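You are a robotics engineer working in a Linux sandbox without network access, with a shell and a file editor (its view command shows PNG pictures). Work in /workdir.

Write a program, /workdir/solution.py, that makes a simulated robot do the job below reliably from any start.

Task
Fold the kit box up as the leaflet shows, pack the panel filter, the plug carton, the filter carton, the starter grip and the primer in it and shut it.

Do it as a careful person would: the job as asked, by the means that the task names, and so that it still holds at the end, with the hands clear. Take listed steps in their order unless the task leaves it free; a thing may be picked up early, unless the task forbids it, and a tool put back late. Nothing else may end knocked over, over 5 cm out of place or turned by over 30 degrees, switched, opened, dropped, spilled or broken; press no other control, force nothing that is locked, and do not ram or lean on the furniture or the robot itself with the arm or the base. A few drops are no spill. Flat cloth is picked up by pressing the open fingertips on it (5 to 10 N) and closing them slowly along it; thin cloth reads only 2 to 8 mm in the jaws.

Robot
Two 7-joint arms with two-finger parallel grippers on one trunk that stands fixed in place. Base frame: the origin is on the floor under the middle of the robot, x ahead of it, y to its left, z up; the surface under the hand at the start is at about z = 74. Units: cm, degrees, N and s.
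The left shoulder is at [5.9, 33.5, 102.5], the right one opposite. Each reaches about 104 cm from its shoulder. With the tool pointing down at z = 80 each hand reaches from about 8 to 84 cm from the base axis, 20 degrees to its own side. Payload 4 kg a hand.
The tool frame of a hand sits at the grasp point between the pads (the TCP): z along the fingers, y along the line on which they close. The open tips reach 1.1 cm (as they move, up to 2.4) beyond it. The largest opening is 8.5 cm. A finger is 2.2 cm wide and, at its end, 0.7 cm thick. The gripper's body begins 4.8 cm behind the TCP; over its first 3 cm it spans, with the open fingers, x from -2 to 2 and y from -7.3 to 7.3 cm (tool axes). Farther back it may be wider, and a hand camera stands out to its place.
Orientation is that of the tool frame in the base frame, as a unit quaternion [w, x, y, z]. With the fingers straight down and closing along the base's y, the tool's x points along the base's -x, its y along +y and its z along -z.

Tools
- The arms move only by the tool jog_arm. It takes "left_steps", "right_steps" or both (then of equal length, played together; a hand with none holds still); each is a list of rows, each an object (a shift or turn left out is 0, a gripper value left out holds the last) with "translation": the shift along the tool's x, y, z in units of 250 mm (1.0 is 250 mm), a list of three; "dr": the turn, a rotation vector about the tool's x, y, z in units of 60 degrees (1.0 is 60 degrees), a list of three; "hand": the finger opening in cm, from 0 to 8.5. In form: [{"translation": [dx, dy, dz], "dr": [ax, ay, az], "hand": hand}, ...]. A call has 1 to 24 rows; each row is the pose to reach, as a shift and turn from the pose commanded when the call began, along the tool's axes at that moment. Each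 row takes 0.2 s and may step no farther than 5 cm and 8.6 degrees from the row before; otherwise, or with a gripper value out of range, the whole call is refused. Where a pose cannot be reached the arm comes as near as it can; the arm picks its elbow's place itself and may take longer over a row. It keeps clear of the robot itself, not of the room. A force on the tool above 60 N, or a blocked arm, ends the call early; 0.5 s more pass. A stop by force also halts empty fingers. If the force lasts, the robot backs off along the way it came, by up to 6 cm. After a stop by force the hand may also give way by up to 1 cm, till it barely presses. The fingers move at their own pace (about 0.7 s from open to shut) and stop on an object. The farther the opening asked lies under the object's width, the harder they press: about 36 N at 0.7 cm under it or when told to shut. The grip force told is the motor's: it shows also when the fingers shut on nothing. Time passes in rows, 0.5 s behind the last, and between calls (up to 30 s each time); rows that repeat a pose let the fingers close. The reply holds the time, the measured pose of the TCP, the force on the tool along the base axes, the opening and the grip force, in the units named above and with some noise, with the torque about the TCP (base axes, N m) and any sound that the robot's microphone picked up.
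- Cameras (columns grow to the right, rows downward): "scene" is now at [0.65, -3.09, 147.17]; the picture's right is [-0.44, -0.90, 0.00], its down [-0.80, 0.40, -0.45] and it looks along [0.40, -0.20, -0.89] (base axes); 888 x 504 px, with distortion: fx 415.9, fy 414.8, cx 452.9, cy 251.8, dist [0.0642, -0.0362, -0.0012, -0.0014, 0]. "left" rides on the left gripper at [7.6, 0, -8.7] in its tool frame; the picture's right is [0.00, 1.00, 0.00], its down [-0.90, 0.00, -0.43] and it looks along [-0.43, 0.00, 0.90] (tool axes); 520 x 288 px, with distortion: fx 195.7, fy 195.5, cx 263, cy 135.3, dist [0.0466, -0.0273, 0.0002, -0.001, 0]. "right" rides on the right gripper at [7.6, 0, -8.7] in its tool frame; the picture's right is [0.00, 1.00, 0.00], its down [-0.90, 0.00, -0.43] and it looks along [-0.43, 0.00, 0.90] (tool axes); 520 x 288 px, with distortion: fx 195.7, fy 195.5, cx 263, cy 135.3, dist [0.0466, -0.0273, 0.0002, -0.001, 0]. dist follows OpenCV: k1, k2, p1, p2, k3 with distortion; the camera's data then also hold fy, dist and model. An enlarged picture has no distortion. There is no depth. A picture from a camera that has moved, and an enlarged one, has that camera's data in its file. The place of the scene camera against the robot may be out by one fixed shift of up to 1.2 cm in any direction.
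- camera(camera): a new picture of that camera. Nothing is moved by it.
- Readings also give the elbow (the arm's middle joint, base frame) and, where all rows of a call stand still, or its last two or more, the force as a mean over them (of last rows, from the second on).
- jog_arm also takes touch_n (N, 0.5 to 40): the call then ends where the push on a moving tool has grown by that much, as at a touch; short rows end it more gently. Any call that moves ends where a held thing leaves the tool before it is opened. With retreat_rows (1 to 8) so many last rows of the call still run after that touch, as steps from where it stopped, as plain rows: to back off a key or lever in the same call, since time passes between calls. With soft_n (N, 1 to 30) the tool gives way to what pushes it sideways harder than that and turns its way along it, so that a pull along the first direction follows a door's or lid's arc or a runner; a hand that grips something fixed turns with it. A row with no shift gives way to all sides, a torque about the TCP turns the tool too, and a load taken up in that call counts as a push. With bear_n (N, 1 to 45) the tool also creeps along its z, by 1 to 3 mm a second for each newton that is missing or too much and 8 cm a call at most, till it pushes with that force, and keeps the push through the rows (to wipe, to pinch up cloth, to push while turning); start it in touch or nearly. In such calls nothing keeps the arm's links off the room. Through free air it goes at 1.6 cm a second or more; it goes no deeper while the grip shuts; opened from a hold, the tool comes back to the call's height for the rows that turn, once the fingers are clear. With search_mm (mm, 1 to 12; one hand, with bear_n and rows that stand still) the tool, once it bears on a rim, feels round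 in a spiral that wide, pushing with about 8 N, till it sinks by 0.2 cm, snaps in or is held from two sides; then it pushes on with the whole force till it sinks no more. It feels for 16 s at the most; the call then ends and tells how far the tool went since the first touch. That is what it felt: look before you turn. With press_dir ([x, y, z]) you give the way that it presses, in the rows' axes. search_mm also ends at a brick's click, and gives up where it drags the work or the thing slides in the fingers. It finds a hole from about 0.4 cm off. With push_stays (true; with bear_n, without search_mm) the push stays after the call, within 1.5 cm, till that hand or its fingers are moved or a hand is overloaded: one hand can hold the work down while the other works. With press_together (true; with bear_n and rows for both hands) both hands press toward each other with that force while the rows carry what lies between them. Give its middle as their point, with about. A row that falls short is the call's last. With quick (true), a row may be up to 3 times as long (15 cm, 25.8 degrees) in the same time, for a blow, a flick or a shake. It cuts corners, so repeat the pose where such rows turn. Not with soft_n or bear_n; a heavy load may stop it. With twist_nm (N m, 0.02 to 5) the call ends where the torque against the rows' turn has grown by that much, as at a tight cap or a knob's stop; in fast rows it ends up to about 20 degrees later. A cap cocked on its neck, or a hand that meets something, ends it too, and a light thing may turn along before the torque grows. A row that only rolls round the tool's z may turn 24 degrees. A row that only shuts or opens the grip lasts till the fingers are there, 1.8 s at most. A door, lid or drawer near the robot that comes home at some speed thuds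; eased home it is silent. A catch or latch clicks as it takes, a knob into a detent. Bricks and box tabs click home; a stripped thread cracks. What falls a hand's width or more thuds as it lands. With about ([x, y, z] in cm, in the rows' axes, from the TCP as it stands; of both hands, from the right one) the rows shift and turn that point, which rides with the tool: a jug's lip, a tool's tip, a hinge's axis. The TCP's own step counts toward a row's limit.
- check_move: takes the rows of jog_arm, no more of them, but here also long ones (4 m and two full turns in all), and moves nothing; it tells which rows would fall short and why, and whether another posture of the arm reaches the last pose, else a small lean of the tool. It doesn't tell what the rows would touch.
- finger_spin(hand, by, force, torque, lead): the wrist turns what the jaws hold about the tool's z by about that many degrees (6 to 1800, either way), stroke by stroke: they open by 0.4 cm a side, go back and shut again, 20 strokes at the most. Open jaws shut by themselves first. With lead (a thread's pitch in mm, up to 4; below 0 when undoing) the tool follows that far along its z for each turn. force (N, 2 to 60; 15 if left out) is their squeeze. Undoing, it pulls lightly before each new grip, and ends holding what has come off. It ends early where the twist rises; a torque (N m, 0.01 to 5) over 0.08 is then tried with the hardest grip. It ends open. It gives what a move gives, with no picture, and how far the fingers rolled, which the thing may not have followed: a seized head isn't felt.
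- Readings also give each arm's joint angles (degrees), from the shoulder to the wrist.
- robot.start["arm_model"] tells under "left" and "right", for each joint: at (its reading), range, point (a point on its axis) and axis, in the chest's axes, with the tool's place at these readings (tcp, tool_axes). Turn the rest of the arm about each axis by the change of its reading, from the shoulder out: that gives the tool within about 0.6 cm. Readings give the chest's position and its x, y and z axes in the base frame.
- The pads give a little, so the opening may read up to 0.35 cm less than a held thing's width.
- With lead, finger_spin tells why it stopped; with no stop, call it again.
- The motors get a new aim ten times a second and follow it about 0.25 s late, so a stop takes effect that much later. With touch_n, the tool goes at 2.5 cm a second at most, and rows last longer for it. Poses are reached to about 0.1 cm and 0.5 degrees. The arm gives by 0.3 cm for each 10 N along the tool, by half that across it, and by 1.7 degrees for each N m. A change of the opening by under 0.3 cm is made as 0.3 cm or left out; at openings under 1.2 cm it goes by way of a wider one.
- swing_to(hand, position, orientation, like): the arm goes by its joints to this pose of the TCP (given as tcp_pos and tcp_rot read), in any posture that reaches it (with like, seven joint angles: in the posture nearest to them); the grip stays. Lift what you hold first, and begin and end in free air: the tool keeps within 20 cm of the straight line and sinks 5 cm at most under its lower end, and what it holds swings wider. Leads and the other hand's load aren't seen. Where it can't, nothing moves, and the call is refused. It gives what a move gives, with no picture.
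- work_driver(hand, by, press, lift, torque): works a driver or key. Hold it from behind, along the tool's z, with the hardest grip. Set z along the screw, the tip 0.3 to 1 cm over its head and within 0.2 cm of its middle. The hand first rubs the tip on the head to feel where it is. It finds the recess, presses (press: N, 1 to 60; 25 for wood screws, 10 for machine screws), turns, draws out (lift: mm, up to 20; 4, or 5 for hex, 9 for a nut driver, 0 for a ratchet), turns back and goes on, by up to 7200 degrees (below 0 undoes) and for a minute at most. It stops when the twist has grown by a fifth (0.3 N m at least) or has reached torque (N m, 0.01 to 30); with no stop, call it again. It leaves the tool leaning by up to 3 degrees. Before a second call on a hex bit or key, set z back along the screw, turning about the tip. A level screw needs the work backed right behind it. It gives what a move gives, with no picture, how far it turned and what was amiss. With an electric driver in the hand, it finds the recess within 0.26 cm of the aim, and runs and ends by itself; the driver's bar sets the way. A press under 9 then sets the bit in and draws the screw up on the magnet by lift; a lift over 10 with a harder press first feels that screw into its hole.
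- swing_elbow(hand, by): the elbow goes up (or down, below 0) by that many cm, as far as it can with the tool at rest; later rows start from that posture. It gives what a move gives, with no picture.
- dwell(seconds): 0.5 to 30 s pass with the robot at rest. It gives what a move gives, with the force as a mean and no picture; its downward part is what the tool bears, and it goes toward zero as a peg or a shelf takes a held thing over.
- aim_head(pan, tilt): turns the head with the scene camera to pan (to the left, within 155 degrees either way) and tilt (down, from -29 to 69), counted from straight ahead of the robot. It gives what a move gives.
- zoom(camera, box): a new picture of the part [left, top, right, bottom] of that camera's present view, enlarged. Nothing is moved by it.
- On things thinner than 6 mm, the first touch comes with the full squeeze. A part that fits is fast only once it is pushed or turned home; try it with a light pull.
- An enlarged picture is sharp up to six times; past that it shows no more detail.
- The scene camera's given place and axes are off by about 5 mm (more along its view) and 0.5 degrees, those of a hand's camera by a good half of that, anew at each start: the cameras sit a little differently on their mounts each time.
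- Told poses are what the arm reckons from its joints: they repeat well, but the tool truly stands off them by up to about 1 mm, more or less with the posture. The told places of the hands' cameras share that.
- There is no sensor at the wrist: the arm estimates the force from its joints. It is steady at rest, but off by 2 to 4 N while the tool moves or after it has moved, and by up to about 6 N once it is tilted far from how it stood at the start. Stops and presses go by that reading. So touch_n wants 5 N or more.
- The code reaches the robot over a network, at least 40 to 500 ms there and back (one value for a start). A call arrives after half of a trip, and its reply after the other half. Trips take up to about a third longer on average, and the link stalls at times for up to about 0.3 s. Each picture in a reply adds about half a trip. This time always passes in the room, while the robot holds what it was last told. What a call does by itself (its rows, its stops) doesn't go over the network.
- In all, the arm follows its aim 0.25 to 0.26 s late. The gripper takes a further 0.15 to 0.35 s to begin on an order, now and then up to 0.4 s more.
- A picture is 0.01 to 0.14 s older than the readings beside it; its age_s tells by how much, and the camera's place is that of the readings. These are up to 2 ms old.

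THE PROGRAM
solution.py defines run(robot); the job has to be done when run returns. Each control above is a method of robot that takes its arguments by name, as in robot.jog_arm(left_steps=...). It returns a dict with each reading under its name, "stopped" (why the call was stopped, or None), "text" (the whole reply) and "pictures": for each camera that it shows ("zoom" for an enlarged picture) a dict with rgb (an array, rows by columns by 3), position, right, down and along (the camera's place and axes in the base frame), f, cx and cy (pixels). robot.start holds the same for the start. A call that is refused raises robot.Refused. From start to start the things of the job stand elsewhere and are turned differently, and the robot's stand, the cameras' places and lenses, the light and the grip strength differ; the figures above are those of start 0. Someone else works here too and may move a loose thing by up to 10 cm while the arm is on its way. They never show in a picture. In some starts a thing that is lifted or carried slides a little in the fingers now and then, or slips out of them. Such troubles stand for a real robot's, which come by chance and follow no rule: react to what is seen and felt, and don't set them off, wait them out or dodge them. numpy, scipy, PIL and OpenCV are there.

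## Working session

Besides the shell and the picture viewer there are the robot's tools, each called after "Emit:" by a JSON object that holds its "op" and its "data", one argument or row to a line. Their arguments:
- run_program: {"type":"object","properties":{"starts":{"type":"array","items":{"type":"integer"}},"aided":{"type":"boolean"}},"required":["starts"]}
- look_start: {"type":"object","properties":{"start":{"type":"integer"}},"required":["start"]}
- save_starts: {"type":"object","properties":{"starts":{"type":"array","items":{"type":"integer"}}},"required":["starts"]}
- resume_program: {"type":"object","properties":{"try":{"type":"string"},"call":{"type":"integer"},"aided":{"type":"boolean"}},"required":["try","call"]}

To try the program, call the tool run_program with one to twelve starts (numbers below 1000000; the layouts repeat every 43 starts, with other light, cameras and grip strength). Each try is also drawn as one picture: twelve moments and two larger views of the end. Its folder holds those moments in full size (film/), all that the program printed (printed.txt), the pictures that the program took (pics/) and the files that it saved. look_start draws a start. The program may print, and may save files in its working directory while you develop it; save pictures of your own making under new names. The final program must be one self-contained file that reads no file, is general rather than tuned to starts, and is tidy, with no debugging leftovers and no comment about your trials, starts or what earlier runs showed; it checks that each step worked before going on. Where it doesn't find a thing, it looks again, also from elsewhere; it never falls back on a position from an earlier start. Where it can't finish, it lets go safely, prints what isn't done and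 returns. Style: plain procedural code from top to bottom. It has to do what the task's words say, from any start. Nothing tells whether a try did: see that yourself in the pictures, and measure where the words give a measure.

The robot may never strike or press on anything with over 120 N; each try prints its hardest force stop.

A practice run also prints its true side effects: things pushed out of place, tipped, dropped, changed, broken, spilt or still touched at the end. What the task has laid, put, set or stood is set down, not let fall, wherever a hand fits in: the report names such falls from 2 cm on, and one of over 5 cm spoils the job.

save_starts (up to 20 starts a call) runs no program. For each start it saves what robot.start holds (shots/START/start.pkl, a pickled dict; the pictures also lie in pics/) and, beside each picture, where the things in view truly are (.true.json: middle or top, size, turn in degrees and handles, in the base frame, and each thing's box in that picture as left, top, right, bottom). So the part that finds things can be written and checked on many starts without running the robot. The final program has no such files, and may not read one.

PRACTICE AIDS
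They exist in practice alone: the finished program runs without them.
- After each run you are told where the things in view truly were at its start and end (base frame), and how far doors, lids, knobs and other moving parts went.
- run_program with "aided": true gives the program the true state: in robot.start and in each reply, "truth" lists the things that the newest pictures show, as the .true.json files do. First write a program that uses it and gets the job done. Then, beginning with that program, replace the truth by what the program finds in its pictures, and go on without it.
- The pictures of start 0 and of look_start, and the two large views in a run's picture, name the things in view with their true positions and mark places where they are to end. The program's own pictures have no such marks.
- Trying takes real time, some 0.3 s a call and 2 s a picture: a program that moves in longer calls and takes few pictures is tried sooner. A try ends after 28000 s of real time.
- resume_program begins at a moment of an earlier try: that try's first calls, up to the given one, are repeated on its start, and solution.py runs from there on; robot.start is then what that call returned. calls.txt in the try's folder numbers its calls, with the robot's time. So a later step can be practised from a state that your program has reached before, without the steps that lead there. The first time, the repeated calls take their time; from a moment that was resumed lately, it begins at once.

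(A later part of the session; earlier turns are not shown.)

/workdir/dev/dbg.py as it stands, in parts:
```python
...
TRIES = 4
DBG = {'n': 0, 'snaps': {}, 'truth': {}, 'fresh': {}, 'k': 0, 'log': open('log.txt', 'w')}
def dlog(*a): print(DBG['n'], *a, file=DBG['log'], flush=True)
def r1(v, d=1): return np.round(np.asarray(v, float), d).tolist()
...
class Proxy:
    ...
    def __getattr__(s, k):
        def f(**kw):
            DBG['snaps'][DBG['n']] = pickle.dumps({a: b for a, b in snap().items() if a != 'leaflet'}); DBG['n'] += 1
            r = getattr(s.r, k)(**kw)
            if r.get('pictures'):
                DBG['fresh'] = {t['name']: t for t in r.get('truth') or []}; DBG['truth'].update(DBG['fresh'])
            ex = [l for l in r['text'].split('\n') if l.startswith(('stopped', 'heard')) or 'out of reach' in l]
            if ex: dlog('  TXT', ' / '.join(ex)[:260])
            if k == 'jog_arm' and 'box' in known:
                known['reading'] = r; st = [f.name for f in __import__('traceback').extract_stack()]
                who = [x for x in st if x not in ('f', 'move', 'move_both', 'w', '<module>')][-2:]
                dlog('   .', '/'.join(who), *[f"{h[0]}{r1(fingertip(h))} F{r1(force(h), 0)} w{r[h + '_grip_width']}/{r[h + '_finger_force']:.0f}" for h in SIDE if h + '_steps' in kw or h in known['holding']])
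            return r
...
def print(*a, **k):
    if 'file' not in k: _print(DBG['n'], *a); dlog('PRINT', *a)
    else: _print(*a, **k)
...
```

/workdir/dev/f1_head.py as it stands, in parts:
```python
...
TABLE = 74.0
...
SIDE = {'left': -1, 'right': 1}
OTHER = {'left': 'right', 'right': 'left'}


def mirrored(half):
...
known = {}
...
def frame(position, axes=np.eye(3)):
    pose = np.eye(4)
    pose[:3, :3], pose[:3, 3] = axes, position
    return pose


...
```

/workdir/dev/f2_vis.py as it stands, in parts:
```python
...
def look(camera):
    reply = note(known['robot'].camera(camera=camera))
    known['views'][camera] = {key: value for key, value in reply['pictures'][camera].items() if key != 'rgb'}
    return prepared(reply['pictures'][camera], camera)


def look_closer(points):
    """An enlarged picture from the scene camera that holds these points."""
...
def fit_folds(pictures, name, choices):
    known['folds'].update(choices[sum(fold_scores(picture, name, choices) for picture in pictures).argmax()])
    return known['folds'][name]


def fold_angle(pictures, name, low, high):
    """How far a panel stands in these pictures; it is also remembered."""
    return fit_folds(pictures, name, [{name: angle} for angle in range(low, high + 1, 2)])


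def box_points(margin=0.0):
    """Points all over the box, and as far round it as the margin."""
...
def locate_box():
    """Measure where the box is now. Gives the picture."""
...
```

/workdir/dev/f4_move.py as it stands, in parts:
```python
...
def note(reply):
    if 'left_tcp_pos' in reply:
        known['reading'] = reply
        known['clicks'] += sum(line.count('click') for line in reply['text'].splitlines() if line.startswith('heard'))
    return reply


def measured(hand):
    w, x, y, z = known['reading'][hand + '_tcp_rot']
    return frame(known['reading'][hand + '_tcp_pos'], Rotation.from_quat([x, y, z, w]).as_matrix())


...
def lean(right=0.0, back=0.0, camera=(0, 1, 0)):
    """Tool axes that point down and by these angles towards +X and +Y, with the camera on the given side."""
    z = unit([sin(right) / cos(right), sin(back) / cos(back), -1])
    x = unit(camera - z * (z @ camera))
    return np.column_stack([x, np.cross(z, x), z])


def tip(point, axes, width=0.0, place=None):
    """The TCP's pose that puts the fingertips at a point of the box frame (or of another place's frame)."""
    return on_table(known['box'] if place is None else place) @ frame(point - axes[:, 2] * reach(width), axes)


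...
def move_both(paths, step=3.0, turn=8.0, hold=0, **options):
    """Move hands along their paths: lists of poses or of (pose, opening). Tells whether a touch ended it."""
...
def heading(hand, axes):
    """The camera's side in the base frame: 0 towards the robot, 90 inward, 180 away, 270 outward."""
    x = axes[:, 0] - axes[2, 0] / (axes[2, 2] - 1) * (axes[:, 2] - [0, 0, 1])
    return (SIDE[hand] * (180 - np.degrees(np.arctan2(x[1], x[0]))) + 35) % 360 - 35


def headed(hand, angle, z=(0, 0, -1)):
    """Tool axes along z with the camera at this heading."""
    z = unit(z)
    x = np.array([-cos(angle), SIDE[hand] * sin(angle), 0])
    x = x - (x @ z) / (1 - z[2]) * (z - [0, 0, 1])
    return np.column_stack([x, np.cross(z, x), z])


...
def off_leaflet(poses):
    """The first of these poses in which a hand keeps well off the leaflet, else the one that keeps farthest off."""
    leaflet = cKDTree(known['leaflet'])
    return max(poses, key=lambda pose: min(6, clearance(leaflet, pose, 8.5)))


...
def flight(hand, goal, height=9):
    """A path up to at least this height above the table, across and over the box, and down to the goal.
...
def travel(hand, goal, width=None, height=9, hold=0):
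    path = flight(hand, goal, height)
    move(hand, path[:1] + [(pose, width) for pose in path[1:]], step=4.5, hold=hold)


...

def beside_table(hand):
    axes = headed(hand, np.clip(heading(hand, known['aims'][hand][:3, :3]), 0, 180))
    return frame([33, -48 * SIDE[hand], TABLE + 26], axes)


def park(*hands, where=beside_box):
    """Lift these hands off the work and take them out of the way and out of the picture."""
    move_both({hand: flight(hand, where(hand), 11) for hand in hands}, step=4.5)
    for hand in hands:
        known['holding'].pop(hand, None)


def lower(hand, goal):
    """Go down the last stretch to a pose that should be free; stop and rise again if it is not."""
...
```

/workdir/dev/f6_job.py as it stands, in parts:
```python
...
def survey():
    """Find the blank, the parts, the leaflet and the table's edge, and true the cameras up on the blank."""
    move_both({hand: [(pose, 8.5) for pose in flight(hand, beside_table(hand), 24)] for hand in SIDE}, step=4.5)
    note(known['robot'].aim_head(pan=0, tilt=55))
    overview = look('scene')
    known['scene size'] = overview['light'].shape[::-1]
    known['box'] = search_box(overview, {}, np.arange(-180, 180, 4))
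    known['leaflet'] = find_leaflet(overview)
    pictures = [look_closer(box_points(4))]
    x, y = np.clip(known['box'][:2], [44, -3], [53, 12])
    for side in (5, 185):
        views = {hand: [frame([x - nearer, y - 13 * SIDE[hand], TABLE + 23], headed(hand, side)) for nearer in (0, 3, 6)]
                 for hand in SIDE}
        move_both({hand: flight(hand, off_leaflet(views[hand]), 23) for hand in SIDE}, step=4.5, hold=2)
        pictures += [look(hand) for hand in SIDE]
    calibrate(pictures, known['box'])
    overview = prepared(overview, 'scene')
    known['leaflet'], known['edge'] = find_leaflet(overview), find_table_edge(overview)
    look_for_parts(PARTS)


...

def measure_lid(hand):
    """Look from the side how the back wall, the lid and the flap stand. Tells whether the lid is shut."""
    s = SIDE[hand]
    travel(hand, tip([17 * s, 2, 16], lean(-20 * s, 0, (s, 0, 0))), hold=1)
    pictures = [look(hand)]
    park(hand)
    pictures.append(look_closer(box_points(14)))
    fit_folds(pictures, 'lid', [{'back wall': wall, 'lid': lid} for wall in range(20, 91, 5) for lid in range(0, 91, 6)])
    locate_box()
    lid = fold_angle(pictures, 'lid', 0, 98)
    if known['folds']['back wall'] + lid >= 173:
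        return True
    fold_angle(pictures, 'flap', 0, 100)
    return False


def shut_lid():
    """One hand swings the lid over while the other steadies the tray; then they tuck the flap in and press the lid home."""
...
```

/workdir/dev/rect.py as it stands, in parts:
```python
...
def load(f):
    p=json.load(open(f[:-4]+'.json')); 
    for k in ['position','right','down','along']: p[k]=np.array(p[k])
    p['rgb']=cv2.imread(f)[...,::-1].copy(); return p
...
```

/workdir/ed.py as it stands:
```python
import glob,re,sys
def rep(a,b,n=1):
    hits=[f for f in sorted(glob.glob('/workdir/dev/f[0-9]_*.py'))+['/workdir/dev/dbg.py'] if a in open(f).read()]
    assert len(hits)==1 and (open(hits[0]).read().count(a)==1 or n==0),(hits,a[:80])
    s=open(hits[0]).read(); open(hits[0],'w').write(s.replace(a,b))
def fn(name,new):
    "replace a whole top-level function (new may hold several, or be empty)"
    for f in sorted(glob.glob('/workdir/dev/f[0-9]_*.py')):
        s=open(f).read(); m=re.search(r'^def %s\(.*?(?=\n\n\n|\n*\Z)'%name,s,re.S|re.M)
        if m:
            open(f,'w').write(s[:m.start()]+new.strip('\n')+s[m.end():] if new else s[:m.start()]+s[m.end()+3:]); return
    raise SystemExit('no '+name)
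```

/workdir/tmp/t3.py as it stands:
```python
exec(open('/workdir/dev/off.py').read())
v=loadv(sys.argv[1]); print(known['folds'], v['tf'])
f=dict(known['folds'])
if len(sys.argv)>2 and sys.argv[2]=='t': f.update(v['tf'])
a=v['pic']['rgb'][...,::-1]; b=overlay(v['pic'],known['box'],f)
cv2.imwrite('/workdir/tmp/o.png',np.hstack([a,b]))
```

```bash
cd /workdir; ./sm 049
```

```text
## 049_start11
5   TXT right hand out of reach, approached as far as the arm can: row 13 (row 13: joint 1 at its end (1 is at the shoulder); short by 0.3 cm and 0 degrees)
5 PRINT Trouble on the way to find the blank and the parts: a pose is out of reach.
12   TXT right hand out of reach, approached as far as the arm can: row 14 (row 14: joint 1 at its end (1 is at the shoulder); short by 4.1 cm and 0 degrees)
12 PRINT Trouble on the way to find the blank and the parts: a pose is out of reach.
14 PRINT stopped by harness
14 PRINT end t=29
## 049_start13
16 PLACE [56.1, -5.2, -66.1] -> [56.1, -5.2, -66.1] [] edge 18.5
38 PLACE [55.9, -5.2, -66.3] -> [54, 6, -90] ['plug carton'] edge 18.5
57 PLACE [55.9, -5.3, -66.3] -> [54, 6, -90] [] edge 18.5
70 PLACE [54, 6.4, -90.3] -> [54, 6, -90] [] edge 18.5
83 PLACE [54, 6.4, -90.1] -> [54, 6.4, -90.1] ['panel filter'] edge 18.5
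101 PLACE [54, 6.4, -90.1] -> [54, 6.4, -90.1] [] edge 18.5
197   TXT stopped in row 15 (left hand): the held thing left the tool
206   TXT stopped in row 6 (left hand): the held thing left the tool
215 PLACE [53.9, 6.2, -91.1] -> [43, 4, -80] [] edge 18.5
228 PLACE [43.2, 4.1, -80.5] -> [43.2, 4.1, -80.5] [] edge 18.5
295 PLACE [43.2, 3.8, -78.9] -> [43.2, 3.8, -78.9] [] edge 18.5
417 PRINT Trouble on the way to shut the lid: the lid does not stay shut.
455 PRINT The kit box is folded, packed and shut.
455 PRINT end t=967
## 049_start4
8   TXT left hand out of reach, approached as far as the arm can: row 9 (row 9: the arm would meet the other arm; short by 0 cm and 8 degrees)
8 PRINT Trouble on the way to find the blank and the parts: a pose is out of reach.
18   TXT left hand out of reach, approached as far as the arm can: row 9 (row 9: the arm would meet the other arm; short by 0 cm and 9 degrees)
18 PRINT Trouble on the way to find the blank and the parts: a pose is out of reach.
20 PRINT stopped by harness
20 PRINT end t=41
## 049_start9
8   TXT left hand out of reach, approached as far as the arm can: row 6 (row 6: joint 6, 7 at its end (1 is at the shoulder); short by 0.2 cm and 8 degrees)
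8 PRINT Trouble on the way to find the blank and the parts: a pose is out of reach.
18   TXT left hand out of reach, approached as far as the arm can: row 6 (row 6: joint 6, 7 at its end (1 is at the shoulder); short by 0.2 cm and 8 degrees)
18 PRINT Trouble on the way to find the blank and the parts: a pose is out of reach.
20 PRINT stopped by harness
20 PRINT end t=35
```

```bash
cd /workdir; for s in 9 4 11; do echo "## $s"; ./lg 049_start$s 0 9; python3 - <<E
import pickle
s=pickle.load(open('/workdir/shots/$s/start.pkl','rb'))
for h in ('left','right'): print(h,s[h+'_tcp_pos'],s[h+'_tcp_rot'],s[h+'_joint angles'])
E
done; python3 - <<'E'
import pickle
s=pickle.load(open('/workdir/shots/9/start.pkl','rb'))
print(s['arm_model']['left'])
E
```

```text
## 9
0 === STEP 0 find the blank and the parts t=0
5    . s/survey l[-10.7, 7.3, 22] F[-1, 0, -0] w8.51/0 r[10.8, -7.2, 22] F[0, -0, 0] w8.51/0
8   TXT left hand out of reach, approached as far as the arm can: row 6 (row 6: joint 6, 7 at its end (1 is at the shoulder); short by 0.2 cm and 8 degrees)
8    . s/survey l[-11, 7.3, 21.9] F[-1, -0, 0] w8.51/0 r[10.8, -7.3, 22] F[-0, 0, 1] w8.51/0
8 PRINT Trouble on the way to find the blank and the parts: a pose is out of reach.
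9    . let_go/park l[-47, 14, 25] F[0, 1, -1] w8.51/0
left [53.21, 33.85, 99.67] [0.0, -0.001, 1.0, 0.0] [28.6, 29.1, 47.3, 85.5, -21.7, 74.9, -159.4]
right [50.13, -21.06, 103.35] [0.001, 0.0, 1.0, 0.001] [-20.9, 33.2, -61.8, 81.3, 29.1, 82.6, 139.4]
## 4
0 === STEP 0 find the blank and the parts t=0
5    . s/survey l[-7.4, 0.6, 22] F[0, 1, -0] w8.53/0 r[17.8, 6.9, 22] F[0, 1, -1] w8.53/0
8   TXT left hand out of reach, approached as far as the arm can: row 9 (row 9: the arm would meet the other arm; short by 0 cm and 8 degrees)
8    . s/survey l[-7.4, 0.7, 22] F[-0, -0, 0] w8.53/0 r[17.9, 6.9, 22] F[0, 1, 0] w8.53/0
8 PRINT Trouble on the way to find the blank and the parts: a pose is out of reach.
9    . let_go/park l[-27, -15.7, 25] F[1, -0, 0] w8.53/0
left [49.07, 44.64, 108.13] [0.0, 0.001, 1.0, 0.0] [21.7, 24.5, 58.2, 79.0, -20.6, 87.7, -145.0]
right [45.66, -5.58, 100.54] [0.0, 0.001, 1.0, 0.0] [21.9, 27.0, -19.9, 80.6, 9.3, 73.9, 137.5]
## 11
0 === STEP 0 find the blank and the parts t=0
5   TXT right hand out of reach, approached as far as the arm can: row 13 (row 13: joint 1 at its end (1 is at the shoulder); short by 0.3 cm and 0 degrees)
5    . s/survey l[-11, -2, 22] F[-0, -1, -1] w8.52/0 r[17.6, -10.8, 22.3] F[1, -1, -0] w8.52/0
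5 PRINT Trouble on the way to find the blank and the parts: a pose is out of reach.
6    . let_go/park l[-38.2, -15.8, 25] F[-1, -0, 0] w8.52/0
7    . let_go/park r[55.1, -39, 24.8] F[-1, 1, -0] w8.52/0
7 === STEP 0 find the blank and the parts t=16
8    . s/survey l[-38.2, -15.8, 25] F[-2, 2, -1] w8.52/0 r[55.1, -38.9, 24.8] F[-1, 0, -0] w8.52/0
left [46.56, 42.02, 101.54] [0.0, 0.0, 1.0, 0.0] [29.2, 23.0, 59.9, 94.3, -20.5, 74.7, -145.8]
right [37.63, -0.94, 105.9] [0.0, 0.0, 1.0, 0.0] [45.0, 19.5, -0.4, 80.2, 0.1, 80.3, 134.7]
{'at': [28.58, 29.09, 47.26, 85.47, -21.66, 74.9, -159.35], 'range': [[-175.0, 175.0], [-126.0, 126.0], [-175.0, 175.0], [2.0, 145.0], [-175.0, 175.0], [-117.0, 117.0], [-175.0, 175.0]], 'point': [[6.0, 33.0, -12.84], [6.26, 33.47, 0.0], [15.54, 29.14, 18.38], [24.68, 23.67, 36.54], [43.65, 30.22, 30.9], [53.23, 33.83, 28.14], [53.24, 33.82, 11.4]], 'axis': [[0.0, 0.0, -1.0], [0.4784, 0.8782, 0.0], [0.4269, -0.2326, 0.8739], [-0.239, 0.903, 0.3571], [0.9031, 0.3419, -0.2599], [-0.3539, 0.9353, 0.0007], [0.0003, 0.0009, -1.0]], 'slides': [False, False, False, False, False, False, False], 'tcp': [53.24, 33.84, -2.81], 'tool_axes': [[-1.0, -0.0013, -0.0003], [-0.0013, 1.0, 0.0009], [0.0003, 0.0009, -1.0]]}
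```

```bash
cd /workdir; ./lg 049_start13 378 455 | grep -v "PART\|travel\|park"
```

```text
379 PACKED primer True [0.8, -1.7, 77.4]
379 === STEP 12 shut the lid t=803
381 LOC [43.2, 3.8, -78.9] err[0.2, 0.1, 0.1] yaw0.1 | ls=88 rs=88 lbe=84 rbe=84 wt=75 lw=91 rw=90 iw=104 fw=90
383 LOC [43.2, 3.8, -78.9] err[0.2, 0.1, 0.1] yaw0.1 | wt=75 rs=88 iw=104 fw=90 rbe=84 bw=36 ls=88 lbe=84 rw=90
384    . s/shut_lid r[6.5, -7.1, 6.8] F[-0, -1, -1] w0/17
385    . s/shut_lid r[6.5, -6.9, 6] F[3, -4, 24] w0/11
387    . s/shut_lid l[-0, 24.1, 7.1] F[1, -2, -1] w0/15
388    . s/shut_lid l[-0, 5.6, 16] F[3, 0, -1] w0/15
389    . s/shut_lid l[0, 1.3, 10.2] F[1, -0, 2] w0/15
390    . s/shut_lid r[6.5, -7, 6.5] F[0, 0, -2] w0/17
391    . s/shut_lid r[12.6, -9.8, 12.6] F[-2, 2, -0] w0/17
392    . s/shut_lid l[0, 1, 9.7] F[3, -1, 2] w0/15
393 LOC [43, 3.7, -78.9] err[0.2, 0, 0.1] yaw0.1 | l=57 f=44 lw=91 wt=75 bw=90 rw=90 iw=104 lbe=90 fw=90
395    . s/shut_lid r[3.9, -7.7, 14.3] F[-1, -1, -1] w0/17
396    . s/shut_lid r[4, -7.9, 10.7] F[-2, 0, 1] w0/17
397    . s/shut_lid l[0, 9.5, 2.5] F[2, -2, -0] w7.09/0
398    . s/shut_lid l[0.1, 8.4, 2.5] F[2, -1, -1] w7.09/0
399    . s/shut_lid r[4, -7.6, 9.6] F[-2, -3, 3] w0/17
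400    . s/shut_lid r[4, -7.2, 9.1] F[-3, -4, 3] w0/17
401    . s/shut_lid r[4, -7, 8.4] F[-1, -5, 2] w0/12
402    . s/shut_lid r[4, -6.5, 8.3] F[-1, -5, 0] w0/11
403    . s/shut_lid r[4, -6.7, 7.4] F[-2, -5, 2] w0/12
404    . s/shut_lid r[4, -6.9, 6.6] F[-1, -5, 2] w0/12
405    . s/shut_lid r[3.9, -7, 5.7] F[-2, -4, 1] w0/11
406    . s/shut_lid r[4, -7, 5.4] F[-0, -9, 16] w0/11
407    . s/shut_lid l[-3, 0.9, 9] F[3, -2, -0] w0/17
408    . s/shut_lid l[-2.9, 0.9, 6.8] F[1, -3, 2] w0/17
409    . s/shut_lid r[3.9, -9, 5.9] F[-1, -0, 1] w0/17
410    . s/shut_lid l[-2.9, 0.7, 5.1] F[2, -4, 5] w0/17
411    . s/shut_lid l[-2.9, 0.8, 7.5] F[2, -3, -0] w0/17
416 ANG lid 90 true 94.3 right:[85, 90] scene:[80, 90]
417 LOC [43.5, 3.9, -77.6] err[0.2, 0.1, 0.1] yaw-0.6 | ls=90 lw=90 rs=90 rw=89 rfe=90 lfe=90 lbe=90 rbe=90 wt=76
417 ANG lid 86 true None right:[86] scene:[82]
417 ANG flap 80 true None right:[80] scene:[100]
417 PRINT Trouble on the way to shut the lid: the lid does not stay shut.
419 === STEP 12 shut the lid t=895
421 LOC [43.5, 3.9, -77.6] err[0.2, 0.1, 0.1] yaw-0.6 | rs=90 ls=90 rw=89 lw=90 rfe=90 lfe=90 rbe=90 lbe=90 wt=76
423 LOC [43.5, 3.9, -77.6] err[0.2, 0.1, 0.1] yaw-0.6 | rfe=90 wt=76 rw=89 rs=90 iw=103 fw=90 f=85 l=94 rbe=90
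424    . s/shut_lid r[6.5, -7.1, 6.7] F[-2, -0, -2] w0/18
425    . s/shut_lid r[6.5, -7, 6] F[3, -4, 26] w0/11
427    . s/shut_lid l[-0, 1.2, 10.1] F[1, -3, 0] w0/17
428    . s/shut_lid r[6.5, -7.1, 6.4] F[-1, -1, -2] w0/17
429    . s/shut_lid r[12.6, -9.8, 12.5] F[-1, 1, -1] w0/17
430    . s/shut_lid l[-0.1, 0.8, 9.6] F[1, -2, 0] w0/17
431 LOC [43.5, 3.9, -77.6] err[0.2, 0.1, 0.1] yaw-0.6 | l=94 wt=77 bw=88 f=84 iw=103 lw=90 lbe=90 fw=90 ls=90
433    . s/shut_lid r[3.9, -7.8, 14.2] F[-2, -1, -1] w0/17
434    . s/shut_lid r[4, -7.9, 10.5] F[-2, 0, 1] w0/17
435    . s/shut_lid l[-0.1, 9.4, 2.4] F[2, -2, 0] w7.09/0
436    . s/shut_lid l[0, 8.2, 2.5] F[1, -2, -0] w7.05/0
437    . s/shut_lid r[4, -7.5, 9.5] F[-2, 1, 0] w0/17
438    . s/shut_lid r[4, -7.1, 8.9] F[-1, 1, -0] w0/17
439    . s/shut_lid r[4.1, -6.8, 8.2] F[-1, -0, -0] w0/17
440    . s/shut_lid r[4, -6.2, 8.2] F[-1, -1, 0] w0/17
441    . s/shut_lid r[4, -6.5, 7.3] F[-1, 3, 1] w0/17
442    . s/shut_lid r[4, -6.7, 6.5] F[-1, 1, 2] w0/18
443    . s/shut_lid r[4, -6.9, 5.6] F[1, 2, 0] w0/17
444    . s/shut_lid r[4, -6.8, 5.3] F[1, -0, 16] w0/17
445    . s/shut_lid l[-3.1, 0.8, 9] F[2, -2, 0] w0/17
446    . s/shut_lid l[-3, 0.8, 6.7] F[2, -2, 0] w0/17
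447    . s/shut_lid r[4, -9, 5.8] F[-0, 1, -1] w0/17
448    . s/shut_lid l[-3, 0.7, 5.2] F[3, -2, 2] w0/16
449    . s/shut_lid l[-3, 0.6, 7.5] F[2, -4, -2] w0/17
454 ANG lid 78 true 94.5 right:[90, 78] scene:[90, 72]
455 LOC [43.3, 3.9, -78.1] err[0.2, 0.1, 0.1] yaw-0.1 | rs=90 ls=90 rw=89 lw=90 lfe=90 rbe=89 lbe=89 wt=77 l=94
455 ANG lid 90 true 94.5 right:[88] scene:[92]
455 PRINT The kit box is folded, packed and shut.
455 PRINT end t=967
```

```bash
cd /workdir
python3 - <<'E'
from ed import *
rep('''                dlog('   .', '/'.join(who),''','''                print(DBG['n'], '/'.join(who), *[f"{h[0]} {r1(r[h + '_tcp_pos'], 0)} h{heading(h, measured(h)[:3, :3]):.0f} j{r1(r[h + '_joint angles'], 0)} e{r1(r[h + '_elbow'], 0)}" for h in SIDE if h + '_steps' in kw], file=DBG['jlog'], flush=True)
                dlog('   .', '/'.join(who),''')
rep("'log': open('log.txt', 'w')}","'log': open('log.txt', 'w'), 'jlog': open('joints.txt', 'w')}")
E
python3 - <<'E'
import pickle
for n in range(20):
    s=pickle.load(open(f'/workdir/shots/{n}/start.pkl','rb'))
    print(n,*[f"{[round(v) for v in s[h+'_tcp_pos']]} {[round(v) for v in s[h+'_joint angles']]}" for h in ('left','right')])
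E
python3 tmp/t3.py $(ls runs/049_start13/v417_*_ang.pkl | head -1) t; cp tmp/o.png tmp/o1.png; ls runs/049_start13/v41[4-7]*
```

```text
0 [42, 18, 107] [-6, 15, -37, 88, 9, 80, 148] [54, -31, 100] [-31, 40, -62, 80, 35, 81, 149]
1 [55, 29, 98] [-20, 34, -42, 80, 23, 75, 157] [53, -13, 102] [2, 34, -39, 72, 21, 81, 141]
2 [47, 45, 108] [7, 18, 34, 83, -10, 83, -153] [38, -1, 106] [44, 19, -2, 80, 1, 80, 134]
3 [54, 32, 99] [-34, 40, -64, 83, 36, 80, 148] [51, -18, 104] [-9, 30, -46, 77, 21, 82, 144]
4 [49, 45, 108] [22, 24, 58, 79, -21, 88, -145] [46, -6, 101] [22, 27, -20, 81, 9, 74, 138]
5 [50, 29, 101] [-34, 34, -65, 87, 31, 79, 146] [45, -7, 108] [23, 23, -16, 72, 6, 86, 142]
6 [47, 28, 101] [-33, 27, -60, 93, 24, 74, 149] [50, -21, 101] [-18, 31, -54, 84, 25, 78, 143]
7 [52, 36, 102] [31, 27, 53, 86, -22, 77, -156] [38, -3, 102] [42, 19, -3, 89, 1, 72, 135]
8 [56, 28, 98] [-26, 42, -60, 79, 36, 79, 146] [52, -15, 101] [0, 32, -36, 77, 18, 77, 144]
9 [53, 34, 100] [29, 29, 47, 86, -22, 75, -159] [50, -21, 103] [-21, 33, -62, 81, 29, 83, 139]
10 [49, 23, 102] [-29, 37, -73, 86, 36, 83, 135] [52, -15, 102] [0, 32, -37, 74, 19, 80, 143]
11 [47, 42, 102] [29, 23, 60, 94, -20, 75, -146] [38, -1, 106] [45, 20, 0, 80, 0, 80, 135]
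12 [49, 24, 99] [-30, 36, -68, 91, 34, 76, 137] [52, -14, 102] [0, 33, -40, 74, 21, 80, 142]
13 [51, 19, 100] [-5, 28, -35, 83, 16, 74, 148] [48, -26, 104] [-34, 36, -77, 86, 35, 86, 137]
14 [50, 22, 105] [-6, 22, -30, 80, 11, 80, 156] [53, -10, 102] [8, 35, -33, 68, 18, 82, 141]
15 [54, 31, 99] [-32, 41, -64, 80, 36, 81, 148] [53, -10, 100] [8, 35, -31, 72, 18, 78, 141]
16 [42, 18, 107] [3, 14, -25, 87, 6, 81, 151] [52, -17, 98] [-6, 34, -43, 83, 23, 72, 141]
17 [57, 31, 98] [-26, 39, -51, 78, 30, 77, 155] [42, -18, 107] [-13, 17, -47, 89, 12, 80, 145]
18 [56, 27, 98] [-20, 38, -47, 78, 27, 76, 152] [52, -16, 101] [-2, 31, -37, 79, 18, 76, 145]
19 [54, 31, 99] [-27, 34, -51, 82, 27, 76, 154] [53, -11, 100] [6, 35, -34, 72, 19, 79, 141]
{'left side': 89, 'left front ear': 90, 'left back ear': 90, 'right side': 89, 'right front ear': 90, 'right back ear': 90, 'front wall': 90, 'inner wall': 100, 'wall top': 80, 'back wall': 85, 'tipped': False, 'right wing': 90, 'left wing': 90, 'flap': 90, 'lid': 90} {'left side': 89.6, 'left wing': 90.3, 'right side': 89.6, 'right wing': 89.1, 'right front ear': 89.6, 'left front ear': 89.6, 'left back ear': 89.8, 'right back ear': 89.8, 'wall top': 75.5}
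runs/049_start13/v416_101_ang.pkl
runs/049_start13/v416_102_ang.pkl
runs/049_start13/v417_103_fit.pkl
runs/049_start13/v417_104_ang.pkl
runs/049_start13/v417_105_ang.pkl
runs/049_start13/v417_106_ang.pkl
runs/049_start13/v417_107_ang.pkl
```

View /workdir/tmp/o1.png

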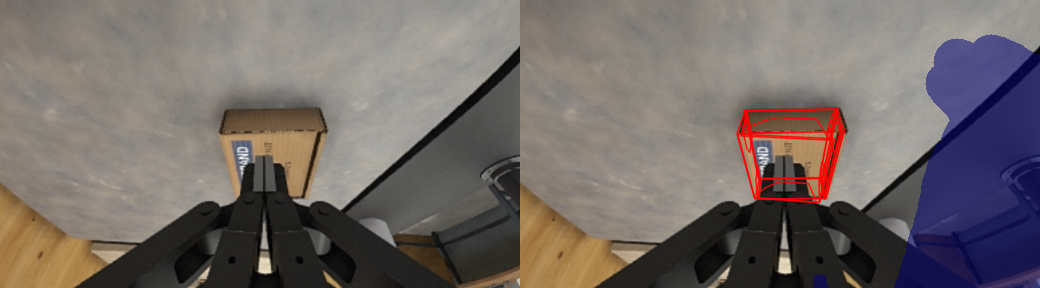

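```bash
cd /workdir; python3 - <<'E'
from ed import *
fn('beside_table','''
def beside_table(hand):
    axes = headed(hand, np.clip(heading(hand, known['aims'][hand][:3, :3]), 90, 180))
    return off_leaflet([frame([x, -53 * SIDE[hand], TABLE + 21], axes) for x in (41, 37, 33)])


def unwind(hand):
    """Swing an arm beside the table into its usual posture: elbow up and a little out, wrist mid-way."""
    pose = frame([38, -53 * SIDE[hand], TABLE + 26], headed(hand, 135))
    x, y, z, w = Rotation.from_matrix(pose[:3, :3]).as_quat()
    note(known['robot'].swing_to(hand=hand, position=pose[:3, 3].tolist(), orientation=[w, x, y, z], like=USUAL_JOINTS))
    known['aims'][hand] = measured(hand)
''')
rep('''OTHER = {'left': 'right', 'right': 'left'}
''','''OTHER = {'left': 'right', 'right': 'left'}
USUAL_JOINTS = [-65, 25, -40, 100, 15, 60, 65]
''')
rep('''    move_both({hand: [(pose, 8.5) for pose in flight(hand, beside_table(hand), 24)] for hand in SIDE}, step=4.5)
''','''    move_both({hand: [(frame([40, -38 * SIDE[hand], TABLE + 30], known['aims'][hand][:3, :3]), 8.5)] for hand in SIDE})
    for hand in SIDE:
        unwind(hand)
''')
rep("for side in (5, 185):","for side in (20, 190):")
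rep("y - 13 * SIDE[hand], TABLE + 23]","y - 15 * SIDE[hand], TABLE + 23]")
fn('measure_lid','''
def measure_lid(hand):
    """Look from the side how the back wall, the lid and the flap stand. Tells whether the lid is shut."""
    s = SIDE[hand]
    travel(hand, tip([17 * s, 0, 14], lean(-20 * s, 0, (s, 0, 0)), 8.5), 8.5, hold=3)
    from_side = look(hand)
    park(hand)
    stands = [{'back wall': wall, 'lid': lid} for wall in range(20, 91, 5) for lid in range(0, 97, 6)]
    lid = fit_folds([from_side, look_closer(box_points(14))], 'lid', stands)
    wall = known['folds']['back wall']
    from_above = locate_box()
    stands = [{'back wall': min(90, wall + i), 'lid': lid + k} for i in range(-6, 13, 3) for k in range(-12, 19, 3)]
    if fit_folds([from_side], 'lid', stands) + known['folds']['back wall'] >= 174:
        return True
    fold_angle([from_side, from_above], 'flap', 0, 100)
    return False
''')
E
sed -i 's/^            if k == .jog_arm. and .box. in known:/            if k in ("jog_arm", "swing_to") and "box" not in known or k == "swing_to": print(DBG["n"], k, *[f"{h[0]} {r1(r[h + chr(95) + chr(116)+chr(99)+chr(112)+chr(95)+chr(112)+chr(111)+chr(115)], 0)} j{r1(r[h + chr(95)+chr(106)+chr(111)+chr(105)+chr(110)+chr(116)+chr(32)+chr(97)+chr(110)+chr(103)+chr(108)+chr(101)+chr(115)], 0)}" for h in SIDE], file=DBG["jlog"], flush=True)\n&/' dev/dbg.py
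python3 - <<'E'
import re
s=open('/workdir/dev/dbg.py').read()
a=s.index('            if k in ("jog_arm", "swing_to")'); b=s.index('\n',a)
s=s[:a]+'''            if k == 'swing_to' or k == 'jog_arm' and 'box' not in known: print(DBG['n'], k, *[f"{h[0]} {r1(r[h + '_tcp_pos'], 0)} j{r1(r[h + '_joint angles'], 0)} e{r1(r[h + '_elbow'], 0)}" for h in SIDE], file=DBG['jlog'], flush=True)'''+s[b:]
open('/workdir/dev/dbg.py','w').write(s)
E
./mk tries=2
```

```text
(no output)
```

Emit:
{"op": "run_program", "data": {
  "starts": [11,9],
  "aided": true
}}

```text
start 11: the program ran to its end; ended at 694 s after 381 calls; force stops 0; side effects: none; picture: runs/050_start11/film.png
truly, at the start (base frame, cm): kit box middle [57.2, 14.4, 74.1], turned -78.0 degrees; panel filter middle [43.2, 51.1, 75.0], turned -118.0 degrees; kit box inside top [57.4, 14.4, 74.3], turned -78.0 degrees; plug carton middle [35.0, 41.7, 75.1], turned 157.0 degrees; filter carton middle [44.0, -8.6, 75.1], turned 18.0 degrees; starter grip middle [56.5, -10.0, 74.9], turned -42.0 degrees; primer middle [42.9, 30.7, 75.1], turned 154.0 degrees; kit box left side middle [54.6, 26.2, 74.1], turned to 0.0 degrees (shut 90.0, open 0.0); kit box left front ear middle [45.1, 24.2, 74.1], turned to -0.0 degrees (shut 90.0, open 0.0); kit box right front ear middle [50.2, 0.5, 74.1], turned to -0.0 degrees (shut 90.0, open 0.0); kit box inner wall middle [42.4, 11.2, 74.1], turned to -0.0 degrees (shut 90.0, open 0.0); kit box wall top middle [45.1, 11.8, 74.1], turned to -0.0 degrees (shut 90.0, open 0.0); kit box left back ear middle [64.0, 28.2, 74.1], turned to 0.0 degrees (shut 90.0, open 0.0); kit box front wall middle [47.8, 12.4, 74.1], turned to -0.0 degrees (shut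 90.0, open 0.0); kit box right side middle [59.7, 2.6, 74.1], turned to 0.0 degrees (shut 90.0, open 0.0); kit box left lid wing middle [73.5, 29.2, 74.1], turned to 0.0 degrees (shut 90.0, open 0.0)
truly, at the end (base frame, cm): kit box middle [45.1, 14.0, 74.1], turned -83.0 degrees; panel filter middle [43.3, 18.4, 75.3], turned 7.0 degrees; kit box inside top [45.3, 14.0, 74.3], turned -83.0 degrees; plug carton middle [48.4, 18.1, 75.4], turned 97.0 degrees; filter carton middle [44.0, 8.6, 75.4], turned 7.0 degrees; starter grip middle [48.7, 10.3, 75.2], turned 97.0 degrees; primer middle [43.7, 12.9, 75.4], turned 67.0 degrees; kit box left side middle [43.9, 23.6, 76.6], turned to 89.5 degrees (shut 90.0, open 0.0); kit box left lid wing middle [44.4, 23.2, 77.0], turned to 89.2 degrees (shut 90.0, open 0.0); kit box right side middle [46.3, 4.4, 76.6], turned to 89.5 degrees (shut 90.0, open 0.0); kit box right lid wing middle [46.7, 4.9, 77.0], turned to 89.2 degrees (shut 90.0, open 0.0); kit box right front ear middle [39.2, 6.5, 76.6], turned to 89.6 degrees (shut 90.0, open 0.0); kit box left front ear middle [37.5, 19.8, 76.6], turned to 89.6 degrees (shut 90.0, open 0.0); kit box left back ear middle [51.0, 21.7, 76.6], turned to 89.8 degrees (shut 90.0, open 0.0); kit box right back ear middle [52.8, 8.0, 76.6], turned to 89.8 degrees (shut 90.0, open 0.0); kit box wall top middle [38.3, 13.1, 79.1], turned to 74.9 degrees (shut 90.0, open 0.0)
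truly, parts that move: kit box left side turns from 90 (shut) to 0 (open) degrees: 0 at the start, 0 to 148.8 on the way, 89.5 at the end; kit box left front ear turns from 90 (shut) to 0 (open) degrees: -0 at the start, -33.5 to 159.6 on the way, 89.6 at the end; kit box right front ear turns from 90 (shut) to 0 (open) degrees: -0 at the start, -34.5 to 155.8 on the way, 89.6 at the end; kit box inner wall turns from 90 (shut) to 0 (open) degrees: -0 at the start, -0 to 146.5 on the way, 104 at the end; kit box wall top turns from 90 (shut) to 0 (open) degrees: -0 at the start, -0 to 79.8 on the way, 74.9 at the end; kit box left back ear turns from 90 (shut) to 0 (open) degrees: 0 at the start, -33.5 to 156 on the way, 89.8 at the end; kit box front wall turns from 90 (shut) to 0 (open) degrees: -0 at the start, -0 to 90.6 on the way, 89.6 at the end; kit box right side turns from 90 (shut) to 0 (open) degrees: 0 at the start, 0 to 149.1 on the way, 89.5 at the end
257 Trouble on the way to pack the plug carton: the plug carton is not in the hand.
381 The kit box is folded, packed and shut.
381 end t=692

start 9: the program ran to its end; ended at 868 s after 422 calls; force stops 0; side effects: none; picture: runs/050_start9/film.png
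truly, at the start (base frame, cm): kit box middle [49.0, 0.2, 74.1], turned -58.0 degrees; panel filter middle [45.0, 30.7, 75.0], turned -169.0 degrees; kit box inside top [49.1, 0.2, 74.3], turned -58.0 degrees; plug carton middle [34.1, 22.2, 75.1], turned -141.0 degrees; filter carton middle [60.2, -28.5, 75.1], turned 94.0 degrees; starter grip middle [32.4, -24.3, 74.9], turned -116.0 degrees; primer middle [43.8, 23.8, 75.1], turned -165.0 degrees; kit box left lid wing middle [59.2, 19.7, 74.1], turned to 0.0 degrees (shut 90.0, open 0.0); kit box right front ear middle [47.2, -15.3, 74.1], turned to -0.0 degrees (shut 90.0, open 0.0); kit box left back ear middle [50.6, 15.5, 74.1], turned to 0.0 degrees (shut 90.0, open 0.0); kit box right side middle [55.4, -10.1, 74.1], turned to 0.0 degrees (shut 90.0, open 0.0); kit box front wall middle [40.8, -5.0, 74.1], turned to -0.0 degrees (shut 90.0, open 0.0); kit box wall top middle [38.5, -6.5, 74.1], turned to -0.0 degrees (shut 90.0, open 0.0); kit box inner wall middle [36.2, -7.9, 74.1], turned to -0.0 degrees (shut 90.0, open 0.0); kit box right back ear middle [63.5, -5.0, 74.1], turned to 0.0 degrees (shut 90.0, open 0.0); kit box left side middle [42.5, 10.4, 74.1], turned to 0.0 degrees (shut 90.0, open 0.0)
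truly, at the end (base frame, cm): kit box middle [44.2, 2.0, 74.1], turned -78.0 degrees; panel filter middle [41.7, 6.3, 75.3], turned -169.0 degrees; kit box inside top [44.4, 2.1, 74.3], turned -78.0 degrees; plug carton middle [46.9, 6.3, 75.4], turned 101.0 degrees; filter carton middle [43.5, -3.5, 75.4], turned 12.0 degrees; starter grip middle [48.5, -1.8, 75.2], turned -78.0 degrees; primer middle [42.5, 0.8, 75.4], turned 119.0 degrees; kit box left side middle [42.3, 11.5, 76.6], turned to 89.6 degrees (shut 90.0, open 0.0); kit box left lid wing middle [42.8, 11.2, 77.0], turned to 89.8 degrees (shut 90.0, open 0.0); kit box right side middle [46.1, -7.4, 76.6], turned to 89.6 degrees (shut 90.0, open 0.0); kit box right lid wing middle [46.5, -6.9, 77.0], turned to 89.3 degrees (shut 90.0, open 0.0); kit box right front ear middle [38.9, -5.9, 76.6], turned to 89.6 degrees (shut 90.0, open 0.0); kit box left front ear middle [36.2, 7.3, 76.6], turned to 89.6 degrees (shut 90.0, open 0.0); kit box left back ear middle [49.5, 10.2, 76.6], turned to 89.8 degrees (shut 90.0, open 0.0); kit box right back ear middle [52.3, -3.4, 76.6], turned to 89.7 degrees (shut 90.0, open 0.0); kit box wall top middle [37.5, 0.7, 79.1], turned to 74.4 degrees (shut 90.0, open 0.0)
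truly, parts that move: kit box left lid wing turns from 90 (shut) to 0 (open) degrees: 0 at the start, 0 to 170.7 on the way, 89.8 at the end; kit box right front ear turns from 90 (shut) to 0 (open) degrees: -0 at the start, -42.1 to 157.8 on the way, 89.6 at the end; kit box left back ear turns from 90 (shut) to 0 (open) degrees: 0 at the start, -41.4 to 158.6 on the way, 89.8 at the end; kit box right side turns from 90 (shut) to 0 (open) degrees: 0 at the start, 0 to 151.2 on the way, 89.6 at the end; kit box front wall turns from 90 (shut) to 0 (open) degrees: -0 at the start, -0 to 90.6 on the way, 89.7 at the end; kit box wall top turns from 90 (shut) to 0 (open) degrees: -0 at the start, -0 to 79.4 on the way, 74.4 at the end; kit box inner wall turns from 90 (shut) to 0 (open) degrees: -0 at the start, -0 to 148.3 on the way, 104.4 at the end; kit box right back ear turns from 90 (shut) to 0 (open) degrees: 0 at the start, -42 to 156.1 on the way, 89.7 at the end
170 Trouble on the way to roll the front wall in: the tabs have not clicked home.
316 Trouble on the way to pack the starter grip: the starter grip is not in the hand.
422 The kit box is folded, packed and shut.
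422 end t=865
```

```bash
cd /workdir; ./sm 050; grep -E "swing_to|jog_arm|survey|park" runs/050_start11/joints.txt | sed 's/\.0\b//g' | cut -c1-200 | head -50
```

```text
## 050_start11
18 PLACE [57.3, 14.5, -77.7] -> [57.3, 14.5, -77.7] [] edge 28.25
40 PLACE [57.1, 14.4, -77.7] -> [54, 12, -85] [] edge 28.25
53 PLACE [54, 12.6, -84.8] -> [54, 12.6, -84.8] [] edge 28.25
149   TXT stopped in row 14 (left hand): the held thing left the tool
158   TXT stopped in row 6 (left hand): the held thing left the tool
168 PLACE [53.6, 12.8, -85.2] -> [45, 14, -85] [] edge 28.25
181 PLACE [45.1, 14, -85.3] -> [45.1, 14, -85.3] [] edge 28.25
248 PLACE [45, 13.9, -84.1] -> [45, 13.9, -84.1] [] edge 28.25
257 HELD plug carton False [10, 1.5, 2.9] 0
257 PRINT Trouble on the way to pack the plug carton: the plug carton is not in the hand.
381 PRINT The kit box is folded, packed and shut.
381 PRINT end t=692
## 050_start9
18 PLACE [49, 0.3, -57.6] -> [49, 0.3, -57.6] [] edge 23.25
40 PLACE [48.8, 0.2, -57.6] -> [49, 0, -80] [] edge 23.25
53 PLACE [48.8, 0.6, -80.1] -> [48.8, 0.6, -80.1] [] edge 23.25
149   TXT stopped in row 14 (right hand): the held thing left the tool
154   TXT stopped in row 5 (right hand): the held thing left the tool
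155   TXT stopped in row 3 (right hand): the held thing left the tool
162   TXT stopped in row 6 (right hand): the held thing left the tool
170 PRINT Trouble on the way to roll the front wall in: the tabs have not clicked home.
198 PLACE [48.2, 0.4, -77.5] -> [43, 2, -80] [] edge 23.25
211 PLACE [42.9, 2, -80.3] -> [42.9, 2, -80.3] [] edge 23.25
278 PLACE [42.7, 1.6, -78.3] -> [44, 2, -80] [] edge 23.25
291 PLACE [43.9, 1.9, -80] -> [43.9, 1.9, -80] [] edge 23.25
316 HELD starter grip False [7, 0.4, 3] 0
316 PRINT Trouble on the way to pack the starter grip: the starter grip is not in the hand.
422 PRINT The kit box is folded, packed and shut.
422 PRINT end t=865
1 jog_arm l [40, 38, 104] j[47, 9, 64, 103, -8, 74, -161] e[11, 29, 144] r [40, -38, 104] j[-59, 13, -61, 100, 12, 74, 176] e[10, -41, 144]
2 swing_to l [38, 53, 100] j[-63, 16, -40, 100, 11, 67, 65] e[11, 43, 143] r [40, -38, 104] j[-59, 13, -61, 100, 12, 74, 175] e[10, -41, 144]
3 swing_to l [38, 53, 100] j[-63, 16, -40, 100, 11, 67, 65] e[11, 43, 143] r [38, -53, 100] j[-63, 16, -40, 101, 11, 67, 65] e[10, -43, 143]
7 s/survey l [53, 27, 97] h20 j[-28, 40, -62, 86, 36, 76, 122] e[29, 46, 135] r [53, -3, 97] h20 j[7, 49, -59, 66, 40, 85, 101] e[37, -30, 131]
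10 s/survey l [53, 27, 97] h190 j[-6, 28, -21, 86, 10, 68, -26] e[25, 36, 140] r [53, -3, 97] h190 j[22, 39, -20, 67, 12, 76, -51] e[30, -23, 135]
11 s/survey l [53, 27, 97] h190 j[-6, 28, -21, 86, 10, 68, -26] e[25, 36, 140] r [53, -3, 97] h190 j[22, 39, -20, 67, 12, 76, -51] e[30, -23, 135]
14 look_for_parts/park l [41, 53, 95] h180 j[-43, 20, -17, 102, 6, 59, 24] e[16, 43, 142] r [41, -53, 95] h180 j[-42, 20, -16, 102, 6, 59, 24] e[16, -43, 142]
16 look_for_parts/park l [41, 53, 95] h180 j[-43, 20, -17, 102, 6, 59, 24] e[16, 43, 142] r [41, -53, 95] h180 j[-42, 20, -16, 102, 6, 59, 24] e[16, -43, 142]
35 fold_up/park l [46, 37, 92] h193 j[-16, 22, -14, 105, 6, 54, -13] e[21, 38, 142]
37 fold_sides/park r [57, -10, 92] h250 j[26, 39, 4, 74, -3, 68, -92] e[30, -22, 135]
38 look_for_parts/park l [41, 53, 95] h180 j[-41, 20, -15, 102, 5, 59, 24] e[16, 43, 142] r [41, -53, 95] h180 j[-35, 19, -6, 102, 2, 59, 28] e[17, -41, 142]
49 slide_box/park l [46, 35, 92] h185 j[-16, 22, -16, 106, 7, 53, -8] e[21, 38, 142]
51 look_for_parts/park l [41, 53, 95] h180 j[-40, 20, -14, 102, 5, 59, 25] e[16, 42, 142] r [41, -53, 95] h180 j[-35, 19, -6, 102, 2, 59, 28] e[17, -41, 142]
70 fold_up/park r [50, -12, 92] h175 j[17, 32, -12, 88, 7, 61, -26] e[27, -27, 138]
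72 fold_sides/park l [46, 36, 92] h250 j[-2, 21, 4, 106, -2, 53, -64] e[21, 34, 142]
92 fold_ears/park l [46, 36, 92] h186 j[3, 20, 10, 107, -4, 53, 3] e[21, 33, 142]
94 fold_ears/park r [50, -12, 92] h250 j[31, 31, 9, 89, -6, 60, -91] e[25, -22, 139]
114 fold_ears/park r [50, -12, 92] h175 j[24, 31, -1, 89, 0, 60, -20] e[26, -25, 139]
116 fold_ears/park l [46, 36, 92] h250 j[15, 21, 26, 107, -11, 54, -54] e[21, 30, 142]
135 fold_up/park l [45, 36, 92] h250 j[15, 21, 26, 108, -11, 54, -54] e[21, 30, 142]
144 fold_front_wall/park l [46, 36, 92] h250 j[12, 21, 23, 107, -10, 54, -54] e[21, 30, 142]
165 fold_front_wall/park l [46, 36, 92] h250 j[6, 20, 14, 107, -6, 53, -59] e[21, 32, 142] r [50, -12, 92] h250 j[37, 31, 18, 90, -10, 60, -87] e[24, -20, 138]
166 look_for_parts/park l [41, 53, 95] h180 j[-27, 19, 4, 103, -2, 58, 32] e[18, 40, 142] r [41, -53, 95] h180 j[-44, 20, -19, 102, 7, 59, 23] e[16, -43, 142]
177 slide_box/park l [37, 38, 92] h250 j[20, 11, 34, 122, -9, 49, -51] e[14, 31, 144]
179 look_for_parts/park l [41, 53, 95] h180 j[-11, 20, 26, 103, -10, 59, 40] e[20, 36, 142] r [41, -53, 95] h180 j[-44, 20, -19, 102, 7, 59, 22] e[16, -43, 142]
194 fold_back_wall/park r [41, -11, 92] h250 j[37, 22, 6, 104, -3, 54, -100] e[19, -24, 141]
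206 fold_up/park r [41, -10, 92] h175 j[22, 24, -14, 102, 7, 54, -34] e[22, -27, 141]
214 fold_wings_and_flap/park l [37, 38, 92] h250 j[26, 13, 41, 121, -11, 50, -47] e[15, 29, 143]
225 fold_up/park l [37, 38, 92] h185 j[11, 11, 23, 121, -6, 48, 11] e[14, 32, 144]
237 fold_up/park l [37, 38, 92] h250 j[26, 12, 41, 122, -10, 49, -49] e[15, 30, 144]
239 fold_wings_and_flap/park r [42, -11, 92] h250 j[37, 23, 7, 103, -3, 54, -98] e[20, -24, 141]
244 lower_tray/park r [42, -11, 92] h174 j[22, 24, -13, 102, 7, 54, -33] e[22, -27, 141]
246 look_for_parts/park l [41, 53, 95] h180 j[-8, 20, 30, 103, -12, 60, 42] e[21, 36, 142] r [41, -53, 95] h174 j[-30, 19, 0, 103, -0, 58, 36] e[17, -40, 142]
258 let_go/park l [41, 53, 95] h157 j[-12, 19, 24, 104, -9, 59, 62] e[20, 36, 142]
259 let_go/park r [41, -53, 95] h174 j[-30, 19, 0, 102, 0, 59, 36] e[17, -40, 142]
260 look_for_parts/park l [41, 53, 95] h157 j[-12, 19, 24, 104, -9, 59, 62] e[20, 36, 142] r [41, -53, 95] h174 j[-30, 19, 0, 102, 0, 59, 36] e[17, -40, 142]
277 pack/park l [36, 37, 92] h96 j[-3, 10, 6, 122, -1, 48, 94] e[13, 34, 144]
294 pack/park r [41, -11, 92] h90 j[8, 27, -34, 102, 18, 56, 41] e[25, -31, 140]
310 pack/park l [37, 37, 92] h186 j[32, 12, 47, 123, -12, 49, 16] e[14, 29, 144]
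326 pack/park r [41, -11, 92] h174 j[26, 23, -8, 102, 4, 54, -30] e[21, -26, 141]
343 pack/park l [37, 37, 92] h96 j[9, 10, 20, 122, -5, 48, 98] e[14, 32, 144]
344 shut_lid/park l [37, 37, 92] h96 j[10, 10, 20, 122, -5, 48, 98] e[14, 32, 144] r [42, -11, 92] h174 j[26, 23, -8, 102, 4, 55, -30] e[21, -26, 141]
376 shut_lid/park l [37, 37, 92] h186 j[27, 11, 41, 123, -10, 49, 14] e[14, 30, 144] r [41, -11, 92] h174 j[20, 24, -16, 102, 8, 55, -34] e[22, -28, 141]
379 measure_lid/park r [41, -11, 92] h250 j[35, 23, 4, 103, -2, 55, -100] e[20, -24, 141]
```

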